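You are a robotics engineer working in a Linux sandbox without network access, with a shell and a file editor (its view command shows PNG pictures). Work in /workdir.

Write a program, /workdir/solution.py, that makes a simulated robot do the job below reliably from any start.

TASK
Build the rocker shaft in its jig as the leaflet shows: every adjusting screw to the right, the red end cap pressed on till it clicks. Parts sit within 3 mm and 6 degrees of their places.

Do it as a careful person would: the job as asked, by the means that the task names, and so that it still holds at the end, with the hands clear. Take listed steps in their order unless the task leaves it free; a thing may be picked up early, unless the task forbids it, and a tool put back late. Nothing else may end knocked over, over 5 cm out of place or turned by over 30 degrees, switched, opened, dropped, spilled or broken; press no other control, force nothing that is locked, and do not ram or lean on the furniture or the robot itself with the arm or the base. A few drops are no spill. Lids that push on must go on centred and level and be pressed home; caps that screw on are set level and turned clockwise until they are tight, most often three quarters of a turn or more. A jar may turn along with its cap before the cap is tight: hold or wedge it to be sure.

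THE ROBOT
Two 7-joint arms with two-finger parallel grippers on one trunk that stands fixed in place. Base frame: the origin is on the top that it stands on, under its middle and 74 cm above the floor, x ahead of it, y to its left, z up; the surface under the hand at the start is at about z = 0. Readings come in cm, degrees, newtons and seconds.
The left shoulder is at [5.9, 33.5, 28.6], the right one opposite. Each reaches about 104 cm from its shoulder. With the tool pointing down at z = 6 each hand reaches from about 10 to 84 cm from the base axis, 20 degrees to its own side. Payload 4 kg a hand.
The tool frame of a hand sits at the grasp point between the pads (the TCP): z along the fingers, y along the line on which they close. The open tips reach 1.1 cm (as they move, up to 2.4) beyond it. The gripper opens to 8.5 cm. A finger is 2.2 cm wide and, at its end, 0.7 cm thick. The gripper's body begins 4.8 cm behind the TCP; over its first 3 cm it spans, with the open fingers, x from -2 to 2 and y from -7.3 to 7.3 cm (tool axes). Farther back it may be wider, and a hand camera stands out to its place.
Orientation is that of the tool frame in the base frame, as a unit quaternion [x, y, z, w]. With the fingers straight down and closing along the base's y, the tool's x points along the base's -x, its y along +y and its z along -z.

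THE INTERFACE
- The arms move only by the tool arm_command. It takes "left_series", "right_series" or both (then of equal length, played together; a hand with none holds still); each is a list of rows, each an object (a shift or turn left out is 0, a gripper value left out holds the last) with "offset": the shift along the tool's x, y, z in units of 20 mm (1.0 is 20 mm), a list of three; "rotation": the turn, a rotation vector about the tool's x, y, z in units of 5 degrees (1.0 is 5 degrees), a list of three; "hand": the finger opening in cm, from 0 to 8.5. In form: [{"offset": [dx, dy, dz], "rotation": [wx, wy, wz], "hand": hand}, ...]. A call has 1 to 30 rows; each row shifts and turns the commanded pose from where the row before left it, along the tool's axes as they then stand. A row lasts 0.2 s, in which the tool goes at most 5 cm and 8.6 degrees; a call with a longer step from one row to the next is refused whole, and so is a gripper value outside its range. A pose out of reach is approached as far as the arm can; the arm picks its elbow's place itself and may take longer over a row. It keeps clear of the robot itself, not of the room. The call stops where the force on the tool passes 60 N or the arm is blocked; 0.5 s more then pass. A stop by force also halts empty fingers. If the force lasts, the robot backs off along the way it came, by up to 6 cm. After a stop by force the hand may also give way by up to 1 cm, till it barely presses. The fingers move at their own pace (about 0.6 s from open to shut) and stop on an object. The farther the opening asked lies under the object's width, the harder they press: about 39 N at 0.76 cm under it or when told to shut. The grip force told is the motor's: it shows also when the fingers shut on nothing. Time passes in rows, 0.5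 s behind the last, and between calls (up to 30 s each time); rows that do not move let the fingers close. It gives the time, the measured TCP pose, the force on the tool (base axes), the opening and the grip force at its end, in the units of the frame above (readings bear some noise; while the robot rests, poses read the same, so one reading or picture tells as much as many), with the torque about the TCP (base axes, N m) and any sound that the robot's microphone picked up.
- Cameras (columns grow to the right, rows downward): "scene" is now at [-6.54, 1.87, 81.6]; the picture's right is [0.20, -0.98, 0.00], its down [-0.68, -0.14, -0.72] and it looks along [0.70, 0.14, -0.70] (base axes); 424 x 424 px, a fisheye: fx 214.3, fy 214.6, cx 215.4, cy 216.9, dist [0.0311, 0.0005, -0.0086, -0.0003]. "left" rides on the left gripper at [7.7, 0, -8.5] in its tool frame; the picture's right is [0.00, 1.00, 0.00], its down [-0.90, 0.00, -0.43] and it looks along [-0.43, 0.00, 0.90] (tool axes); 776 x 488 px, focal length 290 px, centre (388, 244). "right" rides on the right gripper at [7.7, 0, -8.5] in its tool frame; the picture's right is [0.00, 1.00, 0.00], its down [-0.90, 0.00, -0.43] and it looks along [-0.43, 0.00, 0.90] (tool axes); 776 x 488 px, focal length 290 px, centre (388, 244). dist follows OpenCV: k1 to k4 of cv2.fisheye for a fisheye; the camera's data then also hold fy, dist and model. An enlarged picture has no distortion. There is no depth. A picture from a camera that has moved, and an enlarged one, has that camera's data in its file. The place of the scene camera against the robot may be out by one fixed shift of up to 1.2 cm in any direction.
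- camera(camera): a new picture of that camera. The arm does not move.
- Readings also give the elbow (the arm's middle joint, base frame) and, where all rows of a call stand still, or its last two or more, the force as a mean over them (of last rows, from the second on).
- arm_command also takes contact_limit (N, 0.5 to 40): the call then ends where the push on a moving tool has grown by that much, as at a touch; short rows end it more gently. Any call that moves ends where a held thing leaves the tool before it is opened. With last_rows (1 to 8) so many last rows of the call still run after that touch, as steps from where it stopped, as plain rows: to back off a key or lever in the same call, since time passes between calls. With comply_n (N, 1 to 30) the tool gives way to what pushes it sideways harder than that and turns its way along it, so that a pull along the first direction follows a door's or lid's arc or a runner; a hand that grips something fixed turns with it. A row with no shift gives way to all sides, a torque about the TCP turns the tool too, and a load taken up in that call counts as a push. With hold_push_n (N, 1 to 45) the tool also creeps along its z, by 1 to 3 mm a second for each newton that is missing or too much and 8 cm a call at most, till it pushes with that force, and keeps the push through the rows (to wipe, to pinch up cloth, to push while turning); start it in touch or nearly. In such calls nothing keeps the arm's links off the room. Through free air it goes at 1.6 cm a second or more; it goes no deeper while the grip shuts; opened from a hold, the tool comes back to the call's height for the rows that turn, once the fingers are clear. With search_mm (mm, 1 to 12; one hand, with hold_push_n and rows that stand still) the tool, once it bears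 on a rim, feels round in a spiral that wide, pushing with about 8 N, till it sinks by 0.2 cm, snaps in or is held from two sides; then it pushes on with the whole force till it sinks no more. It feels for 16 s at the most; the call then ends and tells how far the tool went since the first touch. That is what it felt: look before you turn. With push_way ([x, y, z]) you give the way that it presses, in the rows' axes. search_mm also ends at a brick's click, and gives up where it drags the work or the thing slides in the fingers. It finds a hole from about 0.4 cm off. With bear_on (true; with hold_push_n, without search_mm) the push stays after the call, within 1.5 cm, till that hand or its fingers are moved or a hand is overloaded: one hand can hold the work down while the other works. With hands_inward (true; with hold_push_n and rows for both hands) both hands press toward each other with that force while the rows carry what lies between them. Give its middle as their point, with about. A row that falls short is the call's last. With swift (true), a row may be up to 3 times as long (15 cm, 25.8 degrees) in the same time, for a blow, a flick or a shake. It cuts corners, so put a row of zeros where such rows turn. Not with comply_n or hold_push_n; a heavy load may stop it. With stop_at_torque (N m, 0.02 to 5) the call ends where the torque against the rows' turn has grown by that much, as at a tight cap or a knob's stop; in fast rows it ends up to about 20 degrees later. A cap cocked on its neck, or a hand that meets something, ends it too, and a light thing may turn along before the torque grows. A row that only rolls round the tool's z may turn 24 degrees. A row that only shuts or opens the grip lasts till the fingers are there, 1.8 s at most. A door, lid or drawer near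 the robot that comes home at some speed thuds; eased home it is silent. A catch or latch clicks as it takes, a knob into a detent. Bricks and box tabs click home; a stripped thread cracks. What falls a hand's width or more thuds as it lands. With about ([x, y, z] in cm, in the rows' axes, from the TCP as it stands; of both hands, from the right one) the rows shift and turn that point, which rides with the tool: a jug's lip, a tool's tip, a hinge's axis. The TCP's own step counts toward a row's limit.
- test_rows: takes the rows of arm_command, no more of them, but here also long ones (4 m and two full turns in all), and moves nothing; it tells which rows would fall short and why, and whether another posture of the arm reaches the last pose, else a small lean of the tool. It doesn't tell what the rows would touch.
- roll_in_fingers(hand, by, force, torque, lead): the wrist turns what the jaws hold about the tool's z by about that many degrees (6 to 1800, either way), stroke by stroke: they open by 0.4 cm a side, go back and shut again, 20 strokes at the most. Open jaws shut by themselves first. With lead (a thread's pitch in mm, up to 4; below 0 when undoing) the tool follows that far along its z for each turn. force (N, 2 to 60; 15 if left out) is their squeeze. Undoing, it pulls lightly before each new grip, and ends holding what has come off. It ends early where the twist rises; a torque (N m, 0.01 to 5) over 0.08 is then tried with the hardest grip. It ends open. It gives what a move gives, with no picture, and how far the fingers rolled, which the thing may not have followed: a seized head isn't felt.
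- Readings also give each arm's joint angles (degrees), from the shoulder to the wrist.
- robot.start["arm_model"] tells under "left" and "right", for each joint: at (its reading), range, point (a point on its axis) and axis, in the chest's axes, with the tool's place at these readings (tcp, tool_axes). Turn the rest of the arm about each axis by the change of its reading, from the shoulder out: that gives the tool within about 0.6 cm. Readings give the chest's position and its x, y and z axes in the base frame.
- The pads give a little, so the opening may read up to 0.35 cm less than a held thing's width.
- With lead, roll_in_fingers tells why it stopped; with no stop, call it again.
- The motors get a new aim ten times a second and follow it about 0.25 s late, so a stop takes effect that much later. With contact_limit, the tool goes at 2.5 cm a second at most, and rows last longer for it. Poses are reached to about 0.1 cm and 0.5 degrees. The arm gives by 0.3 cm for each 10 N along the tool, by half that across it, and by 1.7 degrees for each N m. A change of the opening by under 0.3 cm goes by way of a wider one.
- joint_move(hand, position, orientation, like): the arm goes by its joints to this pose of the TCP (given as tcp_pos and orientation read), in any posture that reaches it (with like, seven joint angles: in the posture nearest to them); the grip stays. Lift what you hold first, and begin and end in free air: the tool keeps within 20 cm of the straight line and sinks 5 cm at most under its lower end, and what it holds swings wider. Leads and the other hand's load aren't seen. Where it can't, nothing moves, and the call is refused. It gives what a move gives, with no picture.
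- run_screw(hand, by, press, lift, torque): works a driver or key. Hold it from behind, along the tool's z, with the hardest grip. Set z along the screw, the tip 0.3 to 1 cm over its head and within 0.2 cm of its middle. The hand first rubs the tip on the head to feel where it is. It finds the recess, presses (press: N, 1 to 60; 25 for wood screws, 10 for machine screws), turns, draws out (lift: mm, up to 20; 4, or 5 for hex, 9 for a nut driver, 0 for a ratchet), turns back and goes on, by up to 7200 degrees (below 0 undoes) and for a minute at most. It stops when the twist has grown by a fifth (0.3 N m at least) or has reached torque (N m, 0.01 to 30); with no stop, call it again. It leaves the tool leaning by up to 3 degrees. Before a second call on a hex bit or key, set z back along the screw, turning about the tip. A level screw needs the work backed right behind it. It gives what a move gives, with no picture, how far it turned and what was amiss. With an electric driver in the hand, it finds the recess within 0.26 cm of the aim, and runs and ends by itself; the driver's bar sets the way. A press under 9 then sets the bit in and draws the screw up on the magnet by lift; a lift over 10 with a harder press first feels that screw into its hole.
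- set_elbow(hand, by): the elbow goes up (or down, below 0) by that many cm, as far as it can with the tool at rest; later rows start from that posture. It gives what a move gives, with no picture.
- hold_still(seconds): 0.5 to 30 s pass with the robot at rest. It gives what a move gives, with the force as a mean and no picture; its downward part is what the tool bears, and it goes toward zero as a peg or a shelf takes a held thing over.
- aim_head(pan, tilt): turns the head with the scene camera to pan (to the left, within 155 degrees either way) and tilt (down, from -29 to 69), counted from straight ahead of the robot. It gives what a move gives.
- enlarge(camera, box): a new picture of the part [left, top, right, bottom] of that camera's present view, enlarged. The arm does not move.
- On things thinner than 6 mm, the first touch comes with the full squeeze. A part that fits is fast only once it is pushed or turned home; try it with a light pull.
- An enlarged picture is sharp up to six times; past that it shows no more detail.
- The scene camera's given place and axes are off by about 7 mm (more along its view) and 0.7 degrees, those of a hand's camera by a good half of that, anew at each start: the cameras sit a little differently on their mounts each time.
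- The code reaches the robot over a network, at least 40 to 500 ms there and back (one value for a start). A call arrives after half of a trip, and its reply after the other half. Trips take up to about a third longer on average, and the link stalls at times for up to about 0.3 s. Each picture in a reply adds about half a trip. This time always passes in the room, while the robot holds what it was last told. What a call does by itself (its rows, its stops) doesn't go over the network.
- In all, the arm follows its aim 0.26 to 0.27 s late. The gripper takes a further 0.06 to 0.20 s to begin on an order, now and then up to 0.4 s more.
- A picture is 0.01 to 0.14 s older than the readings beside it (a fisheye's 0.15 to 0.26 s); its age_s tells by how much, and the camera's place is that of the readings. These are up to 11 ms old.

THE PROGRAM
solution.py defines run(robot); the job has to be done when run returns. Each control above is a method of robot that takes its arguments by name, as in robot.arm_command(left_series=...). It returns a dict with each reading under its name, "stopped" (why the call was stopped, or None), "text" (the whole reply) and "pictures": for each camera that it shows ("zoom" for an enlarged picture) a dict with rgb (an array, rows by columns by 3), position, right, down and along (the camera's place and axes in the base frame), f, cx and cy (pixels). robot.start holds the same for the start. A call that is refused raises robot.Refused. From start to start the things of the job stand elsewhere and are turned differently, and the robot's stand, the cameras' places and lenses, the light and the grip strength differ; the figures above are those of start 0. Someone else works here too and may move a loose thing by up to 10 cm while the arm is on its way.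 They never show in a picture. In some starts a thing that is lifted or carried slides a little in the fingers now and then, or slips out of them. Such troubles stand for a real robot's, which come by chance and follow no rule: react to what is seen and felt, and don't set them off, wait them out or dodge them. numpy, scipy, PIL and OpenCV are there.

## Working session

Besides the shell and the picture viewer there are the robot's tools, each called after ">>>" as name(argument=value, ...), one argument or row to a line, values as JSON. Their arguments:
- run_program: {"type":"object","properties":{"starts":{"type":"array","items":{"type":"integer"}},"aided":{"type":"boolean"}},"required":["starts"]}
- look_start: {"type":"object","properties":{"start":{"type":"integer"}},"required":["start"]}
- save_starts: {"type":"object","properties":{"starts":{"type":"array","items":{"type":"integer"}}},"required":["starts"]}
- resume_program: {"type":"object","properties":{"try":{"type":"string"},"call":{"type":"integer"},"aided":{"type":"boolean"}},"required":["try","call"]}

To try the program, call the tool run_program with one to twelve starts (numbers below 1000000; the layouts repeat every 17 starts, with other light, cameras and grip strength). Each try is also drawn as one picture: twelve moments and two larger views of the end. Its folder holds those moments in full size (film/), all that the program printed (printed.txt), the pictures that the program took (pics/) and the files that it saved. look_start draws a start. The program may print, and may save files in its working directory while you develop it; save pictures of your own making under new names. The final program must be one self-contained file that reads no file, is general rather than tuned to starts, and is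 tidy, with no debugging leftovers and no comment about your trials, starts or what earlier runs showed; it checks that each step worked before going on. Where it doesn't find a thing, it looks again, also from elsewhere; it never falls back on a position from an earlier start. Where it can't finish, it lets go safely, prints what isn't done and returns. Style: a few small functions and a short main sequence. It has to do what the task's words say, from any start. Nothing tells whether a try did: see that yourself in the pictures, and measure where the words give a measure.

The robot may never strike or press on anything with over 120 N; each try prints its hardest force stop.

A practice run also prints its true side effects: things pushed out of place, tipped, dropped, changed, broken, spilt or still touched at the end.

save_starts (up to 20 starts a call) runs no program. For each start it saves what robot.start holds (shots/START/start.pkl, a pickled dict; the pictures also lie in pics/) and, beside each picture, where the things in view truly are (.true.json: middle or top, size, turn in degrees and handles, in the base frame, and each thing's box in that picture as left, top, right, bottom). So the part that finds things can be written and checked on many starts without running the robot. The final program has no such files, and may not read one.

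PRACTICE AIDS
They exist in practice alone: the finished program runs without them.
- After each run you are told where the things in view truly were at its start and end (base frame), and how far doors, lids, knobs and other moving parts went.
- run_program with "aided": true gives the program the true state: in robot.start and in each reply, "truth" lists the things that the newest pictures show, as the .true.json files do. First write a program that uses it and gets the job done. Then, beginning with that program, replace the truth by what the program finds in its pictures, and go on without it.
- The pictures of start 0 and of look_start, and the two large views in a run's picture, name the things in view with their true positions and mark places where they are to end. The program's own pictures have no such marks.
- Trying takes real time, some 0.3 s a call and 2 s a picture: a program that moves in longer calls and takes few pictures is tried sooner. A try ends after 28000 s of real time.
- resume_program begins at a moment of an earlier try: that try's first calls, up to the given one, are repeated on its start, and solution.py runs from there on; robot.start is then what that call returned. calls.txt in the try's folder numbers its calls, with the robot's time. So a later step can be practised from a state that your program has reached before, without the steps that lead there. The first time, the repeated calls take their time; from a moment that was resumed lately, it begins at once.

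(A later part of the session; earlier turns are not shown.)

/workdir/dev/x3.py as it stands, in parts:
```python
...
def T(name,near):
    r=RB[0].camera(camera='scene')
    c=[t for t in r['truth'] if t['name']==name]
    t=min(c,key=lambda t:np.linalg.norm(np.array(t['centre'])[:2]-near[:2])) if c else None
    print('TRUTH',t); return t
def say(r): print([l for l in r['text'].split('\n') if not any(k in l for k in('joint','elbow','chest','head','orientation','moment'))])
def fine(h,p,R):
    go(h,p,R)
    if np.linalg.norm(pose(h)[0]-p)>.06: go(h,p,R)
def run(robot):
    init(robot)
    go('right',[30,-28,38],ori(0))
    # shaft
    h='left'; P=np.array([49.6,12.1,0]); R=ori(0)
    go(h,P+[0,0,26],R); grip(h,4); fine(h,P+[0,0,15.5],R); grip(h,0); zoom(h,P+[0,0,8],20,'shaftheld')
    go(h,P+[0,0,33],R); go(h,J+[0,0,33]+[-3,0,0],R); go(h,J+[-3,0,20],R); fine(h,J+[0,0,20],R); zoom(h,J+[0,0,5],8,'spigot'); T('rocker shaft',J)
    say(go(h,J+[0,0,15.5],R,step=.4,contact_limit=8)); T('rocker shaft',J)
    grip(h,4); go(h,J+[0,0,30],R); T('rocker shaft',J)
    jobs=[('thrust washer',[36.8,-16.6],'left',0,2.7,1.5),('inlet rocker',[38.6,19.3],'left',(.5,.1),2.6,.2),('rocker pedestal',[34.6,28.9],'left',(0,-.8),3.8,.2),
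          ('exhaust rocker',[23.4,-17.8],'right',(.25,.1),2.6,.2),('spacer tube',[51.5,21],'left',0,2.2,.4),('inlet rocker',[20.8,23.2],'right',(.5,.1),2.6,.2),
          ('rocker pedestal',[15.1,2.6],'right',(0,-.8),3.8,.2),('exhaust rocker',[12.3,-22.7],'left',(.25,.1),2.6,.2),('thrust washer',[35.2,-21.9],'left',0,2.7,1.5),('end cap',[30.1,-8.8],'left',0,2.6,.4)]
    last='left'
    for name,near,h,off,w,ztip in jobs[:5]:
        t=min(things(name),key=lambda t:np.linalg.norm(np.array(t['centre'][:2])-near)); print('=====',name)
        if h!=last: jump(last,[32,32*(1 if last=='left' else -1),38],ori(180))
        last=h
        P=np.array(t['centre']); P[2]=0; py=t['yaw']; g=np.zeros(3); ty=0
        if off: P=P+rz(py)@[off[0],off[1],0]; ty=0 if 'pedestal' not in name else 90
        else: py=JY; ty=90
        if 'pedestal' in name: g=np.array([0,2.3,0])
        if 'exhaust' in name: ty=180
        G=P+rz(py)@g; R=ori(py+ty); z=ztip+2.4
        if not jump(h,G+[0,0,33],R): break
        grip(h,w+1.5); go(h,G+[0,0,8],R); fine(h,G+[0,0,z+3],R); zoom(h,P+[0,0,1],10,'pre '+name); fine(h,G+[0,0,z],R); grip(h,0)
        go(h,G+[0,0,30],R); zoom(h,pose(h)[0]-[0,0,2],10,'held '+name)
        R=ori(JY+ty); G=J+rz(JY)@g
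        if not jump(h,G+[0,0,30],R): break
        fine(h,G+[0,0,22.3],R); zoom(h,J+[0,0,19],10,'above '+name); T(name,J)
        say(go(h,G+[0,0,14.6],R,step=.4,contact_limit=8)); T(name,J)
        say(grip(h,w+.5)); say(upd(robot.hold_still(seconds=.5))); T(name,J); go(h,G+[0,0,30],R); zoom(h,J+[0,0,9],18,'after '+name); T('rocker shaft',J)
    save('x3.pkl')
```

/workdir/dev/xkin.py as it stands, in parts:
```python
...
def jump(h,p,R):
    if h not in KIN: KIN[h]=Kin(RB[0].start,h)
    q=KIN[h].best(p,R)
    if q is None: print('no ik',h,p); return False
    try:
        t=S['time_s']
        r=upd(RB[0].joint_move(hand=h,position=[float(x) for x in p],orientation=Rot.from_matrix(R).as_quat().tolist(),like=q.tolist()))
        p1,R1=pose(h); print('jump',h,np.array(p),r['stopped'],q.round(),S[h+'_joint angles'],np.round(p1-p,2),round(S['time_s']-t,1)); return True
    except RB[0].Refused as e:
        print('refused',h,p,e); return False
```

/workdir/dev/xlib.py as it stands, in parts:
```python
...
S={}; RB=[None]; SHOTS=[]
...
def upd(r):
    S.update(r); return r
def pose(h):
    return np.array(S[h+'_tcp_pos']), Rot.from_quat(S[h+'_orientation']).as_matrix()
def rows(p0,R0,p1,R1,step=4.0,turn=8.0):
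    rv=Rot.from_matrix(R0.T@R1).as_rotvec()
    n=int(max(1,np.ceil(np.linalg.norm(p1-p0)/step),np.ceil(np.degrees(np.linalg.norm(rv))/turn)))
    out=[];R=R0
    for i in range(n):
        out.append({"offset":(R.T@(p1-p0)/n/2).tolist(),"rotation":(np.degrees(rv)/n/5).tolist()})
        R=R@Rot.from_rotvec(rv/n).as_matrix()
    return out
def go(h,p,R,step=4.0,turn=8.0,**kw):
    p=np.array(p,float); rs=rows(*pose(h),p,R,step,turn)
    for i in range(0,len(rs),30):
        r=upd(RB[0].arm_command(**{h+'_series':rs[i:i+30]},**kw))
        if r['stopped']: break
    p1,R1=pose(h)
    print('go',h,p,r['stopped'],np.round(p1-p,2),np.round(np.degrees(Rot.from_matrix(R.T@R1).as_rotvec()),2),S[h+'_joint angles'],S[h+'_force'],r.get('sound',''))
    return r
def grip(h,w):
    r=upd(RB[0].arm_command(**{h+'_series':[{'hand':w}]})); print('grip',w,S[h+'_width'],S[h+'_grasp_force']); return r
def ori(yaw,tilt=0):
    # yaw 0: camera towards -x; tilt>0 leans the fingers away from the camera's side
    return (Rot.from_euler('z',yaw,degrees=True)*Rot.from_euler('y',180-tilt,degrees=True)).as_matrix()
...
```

>>> run_program(
  starts=[0],
)

```text
start 0: the program ran to its end; ended at 96 s after 55 calls; force stops 0; side effects: none; picture: runs/007_start0/film.png
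truly, at the start (base frame, cm): rocker shaft middle [49.6, 12.1, 9.1], turned -109.0 degrees; thrust washer middle [36.8, -16.6, 1.8], turned -107.0 degrees; inlet rocker middle [20.8, 23.2, 0.8], turned -66.0 degrees; rocker pedestal middle [34.6, 28.9, 1.0], turned -77.0 degrees; exhaust rocker middle [23.4, -17.8, 0.8], turned -171.0 degrees; spacer tube middle [51.5, 21.0, 1.1], turned -46.0 degrees; inlet rocker middle [38.6, 19.3, 0.8], turned -9.0 degrees; rocker pedestal middle [15.1, 2.6, 1.0], turned -104.0 degrees; exhaust rocker middle [12.3, -22.7, 0.8], turned -101.0 degrees; thrust washer middle [35.2, -21.9, 1.8], turned -107.0 degrees; end cap middle [30.1, -8.8, 0.7], turned -115.0 degrees; shaft holder middle [49.6, 12.1, 1.5], turned -109.0 degrees; leaflet middle [55.4, -19.6, 13.3], turned -89.0 degrees; washer holder middle [36.0, -19.3, 1.1], turned -107.0 degrees
truly, at the end (base frame, cm): rocker shaft middle [49.6, 12.1, 9.1], turned -109.0 degrees; thrust washer middle [36.8, -16.6, 1.8], turned -107.0 degrees; inlet rocker middle [20.8, 23.2, 0.8], turned -66.0 degrees; rocker pedestal middle [34.6, 28.9, 1.0], turned -77.0 degrees; exhaust rocker middle [23.4, -17.8, 0.8], turned -171.0 degrees; spacer tube middle [51.5, 21.0, 1.1], turned -46.0 degrees; inlet rocker middle [38.6, 19.3, 0.8], turned -9.0 degrees; rocker pedestal middle [15.1, 2.6, 1.0], turned -104.0 degrees; exhaust rocker middle [12.3, -22.7, 0.8], turned -101.0 degrees; thrust washer middle [35.2, -21.9, 1.8], turned -107.0 degrees; end cap middle [30.1, -8.8, 0.7], turned -115.0 degrees; shaft holder middle [49.6, 12.1, 1.5], turned -109.0 degrees; washer holder middle [36.0, -19.3, 1.1], turned -107.0 degrees; leaflet middle [55.4, -19.6, 13.3], turned -89.0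 degrees
55]
[4. 0. 0.] 0 err [ 0.05  0.1  -0.13] [ 0.22 -0.06 -0.  ] 2.6 2.12 [12.24, 30.35, 70.38]
[0. 4. 0.] 0 err [-0.02 -0.03  0.17] [ 0.25  0.05 -0.  ] 2.3 2.85 [10.43, 31.53, 70.23]
[ 0.  0. -4.] 0 err [-0.03 -0.03  0.06] [ 0.22 -0.06 -0.  ] 2.4 2.68 [11.87, 30.66, 70.22]
[-4.  0.  0.] 0 err [ 0.   -0.06  0.01] [ 0.25  0.05 -0.  ] 2.4 2.72 [8.69, 32.25, 70.56]
[ 0. -4.  0.] 0 err [ 0.04  0.04 -0.04] [ 0.22 -0.06  0.03] 2.4 3.45 [10.78, 31.01, 70.23]
[0. 0. 4.] 0 err [0.08 0.07 0.07] [ 0.25  0.05 -0.  ] 2.4 2.67 [9.51, 31.53, 70.23]
[0.1 0.  0. ] 0 err [0.1  0.09 0.01] [ 0.25  0.05 -0.  ] 0.9 1.13 [9.61, 31.65, 70.34]
[0.1 0.  0. ] 0 err [0.01 0.09 0.01] [ 0.25  0.05 -0.  ] 1.0 1.67 [9.61, 31.65, 70.34]
[0.1 0.  0. ] 0 err [0.06 0.06 0.03] [ 0.22 -0.06 -0.  ] 1.0 0.97 [9.87, 31.58, 70.7]
[0.1 0.  0. ] 0 err [ 0.07 -0.02  0.04] [ 0.25  0.05 -0.  ] 1.0 0.98 [9.78, 31.53, 70.48]
[-0.1  0.   0. ] 0 err [ 0.05 -0.03  0.04] [ 0.25  0.05 -0.  ] 1.0 1.08 [9.89, 31.77, 70.47]
[-0.1  0.   0. ] 0 err [ 0.07 -0.07  0.02] [ 0.25  0.05 -0.  ] 0.9 1.16 [9.5, 31.17, 70.51]
[-0.1  0.   0. ] 0 err [0.05 0.03 0.05] [ 0.25  0.05 -0.  ] 1.0 1.08 [9.6, 31.44, 70.4]
[-0.1  0.   0. ] 0 err [0.06 0.02 0.03] [ 0.25  0.05 -0.  ] 1.0 1.82 [9.11, 31.65, 70.5]
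[0.   0.05 0.  ] 0 err [0.02 0.08 0.02] [ 0.25  0.05 -0.  ] 1.0 0.9 [9.53, 31.59, 70.58]
[0.   0.05 0.  ] 0 err [-0.01  0.18  0.02] [ 0.25  0.05 -0.  ] 1.0 0.9 [9.34, 31.81, 70.59]
[0.   0.05 0.  ] 0 err [-0.02  0.2   0.01] [ 0.25  0.05 -0.  ] 0.9 0.95 [9.29, 31.71, 70.38]
[0.   0.05 0.  ] 0 err [-0.03  0.15  0.02] [ 0.25  0.05 -0.  ] 1.0 1.11 [9.29, 31.71, 70.38]
[0. 0. 0.] 0 err [-0.03  0.15  0.02] [ 0.25  0.05 -0.  ] 1.0 1.11 [9.29, 31.71, 70.38]
[0. 0. 0.] 0 err [-0.03  0.15  0.02] [ 0.25  0.05 -0.  ] 0.9 1.68 [9.29, 31.71, 70.38]
[0. 0. 0.] 0 err [-0.03  0.15  0.02] [ 0.25  0.05 -0.  ] 1.0 0.85 [9.29, 31.71, 70.38]
[0. 0. 0.] 0 err [-0.03  0.15  0.02] [ 0.25  0.05 -0.  ] 1.0 0.96 [9.29, 31.71, 70.38]
[ 0.  0. -1.] 0 err [ 0.01 -0.01  0.04] [ 0.22 -0.06 -0.  ] 1.6 1.34 [9.27, 31.7, 70.44]
[ 0.  0. -1.] 0 err [ 0.03 -0.02  0.04] [ 0.22 -0.06 -0.  ] 1.5 1.37 [9.94, 31.4, 70.39]
[ 0.  0. -1.] 0 err [-0.02 -0.09  0.09] [ 0.25  0.05 -0.  ] 1.6 2.08 [10.45, 31.13, 70.33]
[ 0.  0. -1.] 0 err [-0.05  0.03  0.07] [ 0.25  0.05 -0.  ] 1.6 1.34 [10.48, 30.94, 70.5]
[ 0.  0. -1.] 0 err [-0.04  0.04  0.05] [ 0.22 -0.06 -0.  ] 1.6 1.62 [11.39, 30.67, 70.35]
[ 0.  0. -1.] 0 err [0.07 0.05 0.07] [ 0.22 -0.06 -0.  ] 1.5 1.6 [11.49, 30.57, 70.04]
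```

```bash
cd /workdir; cat $(ls -d runs/* | tail -1)/printed.txt
```

```text
jump right [ 30 -40  38] None [ -9.  -9.   6. 101.   1.  88. -15.] [-10.2, -8.8, 5.2, 101.0, 0.7, 87.9, -14.7] [ 0.   -0.01  0.03] 8.6
jump left [32 12 30] None [ 37.   5.  -2. 103.   0.  72.  -9.] [31.0, 5.0, -8.2, 102.8, 0.4, 72.2, -9.1] [ 0.01 -0.02  0.  ] 8.7
   hold 1 err [ 0.    0.01 -0.01] [9.59, 31.83, 70.48]
[8. 0. 0.] 0 err [ 0.05 -0.01 -0.18] [ 0.11 -0.03 -0.  ] 1.4 1.26 [14.87, 28.54, 69.76]
   hold 0.5 err [ 0.   -0.02 -0.16] [14.59, 28.52, 69.83]
   hold 1 err [ 0.   -0.02 -0.16] [14.65, 28.36, 69.38]
[0. 8. 0.] 0 err [-0.27  0.02 -0.04] [ 0.25  0.05 -0.  ] 1.9 2.91 [11.5, 31.31, 70.28]
   hold 0.5 err [-0.27  0.02 -0.04] [11.5, 31.31, 70.28]
   hold 1 err [-0.27  0.02 -0.04] [11.5, 31.31, 70.28]
[ 0.  0. -4.] 0 err [-0.07 -0.12 -0.1 ] [ 0.22 -0.06 -0.  ] 1.1 1.13 [13.67, 30.59, 69.68]
   hold 0.5 err [-0.06 -0.13 -0.07] [13.67, 30.59, 69.68]
   hold 1 err [-0.06 -0.13 -0.08] [13.67, 30.59, 69.68]
[-8.  0.  0.] 0 err [-0.01  0.01 -0.04] [0.31 0.27 0.  ] 1.2 1.23 [6.9, 33.24, 70.79]
   hold 0.5 err [ 0.07  0.01 -0.05] [6.97, 33.13, 70.57]
   hold 1 err [ 0.07  0.01 -0.04] [7.04, 33.07, 70.66]
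[ 0. -8.  0.] 0 err [0.07 0.2  0.17] [ 0.25  0.05 -0.  ] 1.9 1.65 [10.29, 30.99, 70.44]
   hold 0.5 err [0.07 0.2  0.16] [10.41, 30.71, 70.34]
   hold 1 err [0.07 0.2  0.16] [10.41, 30.58, 70.36]
[0. 0. 4.] 0 err [ 0.27  0.02 -0.1 ] [ 0.22 -0.06 -0.  ] 1.8 2.6 [9.52, 31.49, 70.55]
   hold 0.5 err [ 0.27  0.02 -0.09] [9.52, 31.49, 70.55]
   hold 1 err [ 0.27  0.02 -0.1 ] [9.52, 31.49, 70.55]
[8. 0. 0.] 3 err [ 0.44  0.23 -0.07] [ 0.25  0.05 -0.  ] 1.7 1.83 [15.3, 29.01, 69.45]
[0. 8. 0.] 3 err [0.29 0.1  0.12] [ 0.25  0.05 -0.  ] 1.9 2.59 [12.42, 31.29, 70.24]
[ 0.  0. -4.] 3 err [0.08 0.19 0.09] [ 0.25  0.05 -0.  ] 1.5 1.69 [13.5, 30.99, 70.17]
[-8.  0.  0.] 3 err [-0.14 -0.02  0.05] [ 0.25  0.05 -0.  ] 1.8 1.63 [6.91, 33.21, 70.56]
[ 0. -8.  0.] 3 err [-0.06  0.11  0.11] [ 0.25  0.05 -0.  ] 1.8 2.18 [10.52, 30.74, 70.23]
[0. 0. 4.] 3 err [ 0.08 -0.08  0.02] [ 0.25  0.05 -0.  ] 1.6 1.22 [9.59, 31.62, 70.55]
[4. 0. 0.] 0 err [ 0.05  0.1  -0.13] [ 0.22 -0.06 -0.  ] 2.6 2.12 [12.24, 30.35, 70.38]
[0. 4. 0.] 0 err [-0.02 -0.03  0.17] [ 0.25  0.05 -0.  ] 2.3 2.85 [10.43, 31.53, 70.23]
[ 0.  0. -4.] 0 err [-0.03 -0.03  0.06] [ 0.22 -0.06 -0.  ] 2.4 2.68 [11.87, 30.66, 70.22]
[-4.  0.  0.] 0 err [ 0.   -0.06  0.01] [ 0.25  0.05 -0.  ] 2.4 2.72 [8.69, 32.25, 70.56]
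[ 0. -4.  0.] 0 err [ 0.04  0.04 -0.04] [ 0.22 -0.06  0.03] 2.4 3.45 [10.78, 31.01, 70.23]
[0. 0. 4.] 0 err [0.08 0.07 0.07] [ 0.25  0.05 -0.  ] 2.4 2.67 [9.51, 31.53, 70.23]
[0.1 0.  0. ] 0 err [0.1  0.09 0.01] [ 0.25  0.05 -0.  ] 0.9 1.13 [9.61, 31.65, 70.34]
[0.1 0.  0. ] 0 err [0.01 0.09 0.01] [ 0.25  0.05 -0.  ] 1.0 1.67 [9.61, 31.65, 70.34]
[0.1 0.  0. ] 0 err [0.06 0.06 0.03] [ 0.22 -0.06 -0.  ] 1.0 0.97 [9.87, 31.58, 70.7]
[0.1 0.  0. ] 0 err [ 0.07 -0.02  0.04] [ 0.25  0.05 -0.  ] 1.0 0.98 [9.78, 31.53, 70.48]
[-0.1  0.   0. ] 0 err [ 0.05 -0.03  0.04] [ 0.25  0.05 -0.  ] 1.0 1.08 [9.89, 31.77, 70.47]
[-0.1  0.   0. ] 0 err [ 0.07 -0.07  0.02] [ 0.25  0.05 -0.  ] 0.9 1.16 [9.5, 31.17, 70.51]
[-0.1  0.   0. ] 0 err [0.05 0.03 0.05] [ 0.25  0.05 -0.  ] 1.0 1.08 [9.6, 31.44, 70.4]
[-0.1  0.   0. ] 0 err [0.06 0.02 0.03] [ 0.25  0.05 -0.  ] 1.0 1.82 [9.11, 31.65, 70.5]
[0.   0.05 0.  ] 0 err [0.02 0.08 0.02] [ 0.25  0.05 -0.  ] 1.0 0.9 [9.53, 31.59, 70.58]
[0.   0.05 0.  ] 0 err [-0.01  0.18  0.02] [ 0.25  0.05 -0.  ] 1.0 0.9 [9.34, 31.81, 70.59]
[0.   0.05 0.  ] 0 err [-0.02  0.2   0.01] [ 0.25  0.05 -0.  ] 0.9 0.95 [9.29, 31.71, 70.38]
[0.   0.05 0.  ] 0 err [-0.03  0.15  0.02] [ 0.25  0.05 -0.  ] 1.0 1.11 [9.29, 31.71, 70.38]
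[0. 0. 0.] 0 err [-0.03  0.15  0.02] [ 0.25  0.05 -0.  ] 1.0 1.11 [9.29, 31.71, 70.38]
[0. 0. 0.] 0 err [-0.03  0.15  0.02] [ 0.25  0.05 -0.  ] 0.9 1.68 [9.29, 31.71, 70.38]
[0. 0. 0.] 0 err [-0.03  0.15  0.02] [ 0.25  0.05 -0.  ] 1.0 0.85 [9.29, 31.71, 70.38]
[0. 0. 0.] 0 err [-0.03  0.15  0.02] [ 0.25  0.05 -0.  ] 1.0 0.96 [9.29, 31.71, 70.38]
[ 0.  0. -1.] 0 err [ 0.01 -0.01  0.04] [ 0.22 -0.06 -0.  ] 1.6 1.34 [9.27, 31.7, 70.44]
[ 0.  0. -1.] 0 err [ 0.03 -0.02  0.04] [ 0.22 -0.06 -0.  ] 1.5 1.37 [9.94, 31.4, 70.39]
[ 0.  0. -1.] 0 err [-0.02 -0.09  0.09] [ 0.25  0.05 -0.  ] 1.6 2.08 [10.45, 31.13, 70.33]
[ 0.  0. -1.] 0 err [-0.05  0.03  0.07] [ 0.25  0.05 -0.  ] 1.6 1.34 [10.48, 30.94, 70.5]
[ 0.  0. -1.] 0 err [-0.04  0.04  0.05] [ 0.22 -0.06 -0.  ] 1.6 1.62 [11.39, 30.67, 70.35]
[ 0.  0. -1.] 0 err [0.07 0.05 0.07] [ 0.22 -0.06 -0.  ] 1.5 1.6 [11.49, 30.57, 70.04]
```

```bash
cd /workdir; python3 - <<'EOF'
s=open('dev/xlib.py').read()
a=s.index('def go('); b=s.index('def grip(')
s=s[:a]+'''CMD={}
def go(h,p,R,step=4.0,turn=8.0,**kw):
    p=np.array(p,float); p0,R0=CMD.get(h) or pose(h); rs=rows(p0,R0,p,R,step,turn); CMD[h]=(p,R)
    for i in range(0,len(rs),30):
        r=upd(RB[0].arm_command(**{h+'_series':rs[i:i+30]},**kw))
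        if r['stopped']:
            d=p-p0; CMD[h]=(p0+d*((pose(h)[0]-p0)@d)/(d@d),R); break
    p1,R1=pose(h)
    print('go',h,p,(r['stopped'] or '')[:70],np.round(p1-p,2),np.round(np.degrees(Rot.from_matrix(R.T@R1).as_rotvec()),2),S[h+'_force'],r.get('sound',''))
    return r
'''+s[b:]
open('dev/xlib.py','w').write(s)
s=open('dev/xkin.py').read()
s=s.replace("p1,R1=pose(h); print('jump'","CMD[h]=(np.array(p,float),R); p1,R1=pose(h); print('jump'")
open('dev/xkin.py','w').write(s)
s=open('dev/x3.py').read()
s=s.replace("""    go(h,p,R)
    if np.linalg.norm(pose(h)[0]-p)>.06: go(h,p,R)""","""    go(h,np.array(p)+[0,0,1],R); go(h,p,R,step=.3)""").replace("go('right',[30,-28,38],ori(0))","jump('right',[25,-50,38],ori(150))").replace("jump(last,[32,32*(1 if last=='left' else -1),38],ori(180))","jump(last,[25,50*(1 if last=='left' else -1),38],ori(180))")
s=s.replace("in jobs[:5]","in jobs").replace("if not jump(h,G+[0,0,33],R): break","if not jump(h,G+[0,0,33],R) and not jump(h,G+[0,0,33],ori(py+(ty:=ty+180))): break\n        R=ori(py+ty)")
s=s.replace("say(go(h,G+[0,0,14.6],R,step=.4,contact_limit=8)); T(name,J)","say(go(h,G+[0,0,14.2],R,step=.4,contact_limit=8 if 'cap' not in name else 40)); T(name,J)")
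s=s.replace("G+[0,0,22.3]","G+[0,0,22.6]")
open('dev/x3.py','w').write(s)
EOF
cat dev/xlib.py dev/xkin.py dev/x3.py > solution.py
```

```text
(no output)
```

>>> run_program(
  starts=[0],
  aided=true,
)

```text
start 0: the program ran to its end; ended at 466 s after 264 calls; force stops 0; side effects: none; picture: runs/008_start0/film.png
truly, at the start (base frame, cm): rocker shaft middle [49.6, 12.1, 9.1], turned -109.0 degrees; thrust washer middle [36.8, -16.6, 1.8], turned -107.0 degrees; inlet rocker middle [20.8, 23.2, 0.8], turned -66.0 degrees; rocker pedestal middle [34.6, 28.9, 1.0], turned -77.0 degrees; exhaust rocker middle [23.4, -17.8, 0.8], turned -171.0 degrees; spacer tube middle [51.5, 21.0, 1.1], turned -46.0 degrees; inlet rocker middle [38.6, 19.3, 0.8], turned -9.0 degrees; rocker pedestal middle [15.1, 2.6, 1.0], turned -104.0 degrees; exhaust rocker middle [12.3, -22.7, 0.8], turned -101.0 degrees; thrust washer middle [35.2, -21.9, 1.8], turned -107.0 degrees; end cap middle [30.1, -8.8, 0.7], turned -115.0 degrees; shaft holder middle [49.6, 12.1, 1.5], turned -109.0 degrees; leaflet middle [55.4, -19.6, 13.3], turned -89.0 degrees; washer holder middle [36.0, -19.3, 1.1], turned -107.0 degrees
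truly, at the end (base frame, cm): rocker shaft middle [49.5, 12.1, 9.1], turned -98.0 degrees; thrust washer middle [30.7, 4.1, 4.2], turned -119.0 degrees; inlet rocker middle [22.5, 10.8, 0.8], turned 97.0 degrees; rocker pedestal middle [36.5, -6.9, 1.6], turned 43.0 degrees; exhaust rocker middle [23.5, -0.9, 1.0], turned 91.0 degrees; spacer tube middle [26.4, 0.6, 2.2], turned 84.0 degrees; inlet rocker middle [29.8, 4.5, 5.2], turned -94.0 degrees; rocker pedestal middle [33.0, 3.6, 6.2], turned -90.0 degrees; exhaust rocker middle [12.3, -22.7, 0.8], turned -101.0 degrees; thrust washer middle [24.0, 9.5, 1.3], turned -3.0 degrees; end cap middle [20.0, 4.5, 0.7], turned -117.0 degrees; shaft holder middle [49.5, 12.1, 1.5], turned -109.0 degrees; washer holder middle [36.0, -19.2, 1.1], turned -106.0 degrees; leaflet middle [55.4, -19.6, 13.3], turned -89.0 degrees
grip 4.1 4.07 0.1
go left [30.1 -8.8  8. ]  [-0.15  0.04 -0.03] [-0.11  0.11  0.11] [-0.1, -0.4, -0.4] 
go left [30.1 -8.8  6.8]  [-0.09 -0.02  0.01] [-0.11  0.11  0.  ] [0.1, -1.2, 0.8] 
go left [30.1 -8.8  5.8]  [ 0.02 -0.04 -0.1 ] [-0.11  0.11  0.  ] [0.7, 0.2, -0.9] 
go left [30.1 -8.8  3.8]  [-0.09  0.    0.09] [-0.11  0.11  0.  ] [0.1, -0.5, 0.1] 
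go left [30.1 -8.8  2.8]  [-0.05 -0.06 -0.02] [-0.11  0.11  0.  ] [-0.2, 0.1, -0.2] 
grip 0 2.55 38.8
go left [30.1 -8.8 30. ]  [ 0.21 -0.07  0.02] [-0.11  0.11  0.  ] [1.1, -0.3, -0.7] 
jump left [30.95  3.97 30.  ] None [ 49.  11.  -0.  95.  -0.  73. 131.] [47.9, 11.2, -1.4, 95.2, 0.2, 73.7, 130.7] [ 0.   -0.01  0.05] 2.2
go left [30.95  3.97 23.6 ]  [-0.1  -0.01  0.05] [0.   0.11 0.11] [-1.0, -0.1, -0.2] 
go left [30.95  3.97 22.6 ]  [-0.03  0.08  0.13] [-0.11  0.11  0.11] [-0.1, 0.2, -0.4] 
TRUTH {'name': 'end cap', 'centre': [30.9, 4.0, 20.6], 'size': [2.6, 2.6, 1.4], 'yaw': -116.0, 'tilt': 0, 'foot_top_z': [19.9, 21.3]}
go left [30.95  3.97 14.2 ]  [-0.02  0.07  0.04] [0.   0.11 0.  ] [0.4, 0.0, 0.4] 
['time_s: 460.4', 'left_tcp_pos: [30.93, 4.04, 14.24]', 'left_force: [0.4, 0.0, 0.4]', 'left_width: 2.55', 'left_grasp_force: 39.2', 'right_tcp_pos: [24.96, -50.03, 37.96]', 'right_force: [-0.5, 0.3, -0.4]', 'right_width: 4.27', 'right_grasp_force: 0.2']
TRUTH {'name': 'end cap', 'centre': [30.9, 4.0, 12.2], 'size': [2.6, 2.6, 1.4], 'yaw': -116.0, 'tilt': 0, 'foot_top_z': [11.5, 12.9]}
grip 3.1 3.05 0.1
['time_s: 462.2', 'left_tcp_pos: [30.94, 4.02, 14.28]', 'left_force: [-0.6, 0.7, 0.3]', 'left_mean force: [-0.18, 0.04, 0.0]', 'left_width: 3.05', 'left_grasp_force: 0.1', 'right_tcp_pos: [24.96, -50.03, 37.96]', 'right_force: [0.3, 0.8, 0.5]', 'right_mean force: [0.0, 0.15, 0.15]', 'right_width: 4.27', 'right_grasp_force: 0.1']
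['time_s: 463.5', 'left_tcp_pos: [30.94, 4.02, 14.27]', 'left_force: [0.1, 0.3, 0.6]', 'left_mean force: [-0.07, 0.16, 0.15]', 'left_width: 3.05', 'left_grasp_force: 0.0', 'right_tcp_pos: [24.96, -50.03, 37.96]', 'right_force: [-0.4, 0.6, -0.2]', 'right_mean force: [0.2, -0.02, 0.06]', 'right_width: 4.27', 'right_grasp_force: 0.0']
TRUTH {'name': 'end cap', 'centre': [20.0, 4.5, 0.7], 'size': [2.6, 2.6, 1.4], 'yaw': -117.0, 'tilt': 180, 'foot_top_z': [0.0, 1.4]}
go left [30.95  3.97 30.  ]  [-0.17 -0.24  0.31] [0.   0.11 0.11] [0.2, -1.2, 0.4] 
TRUTH {'name': 'rocker shaft', 'centre': [49.5, 12.1, 9.1], 'size': [2.4, 2.4, 17.2], 'yaw': -98.0, 'tilt': 0, 'foot_top_z': [0.5, 17.7]}
```

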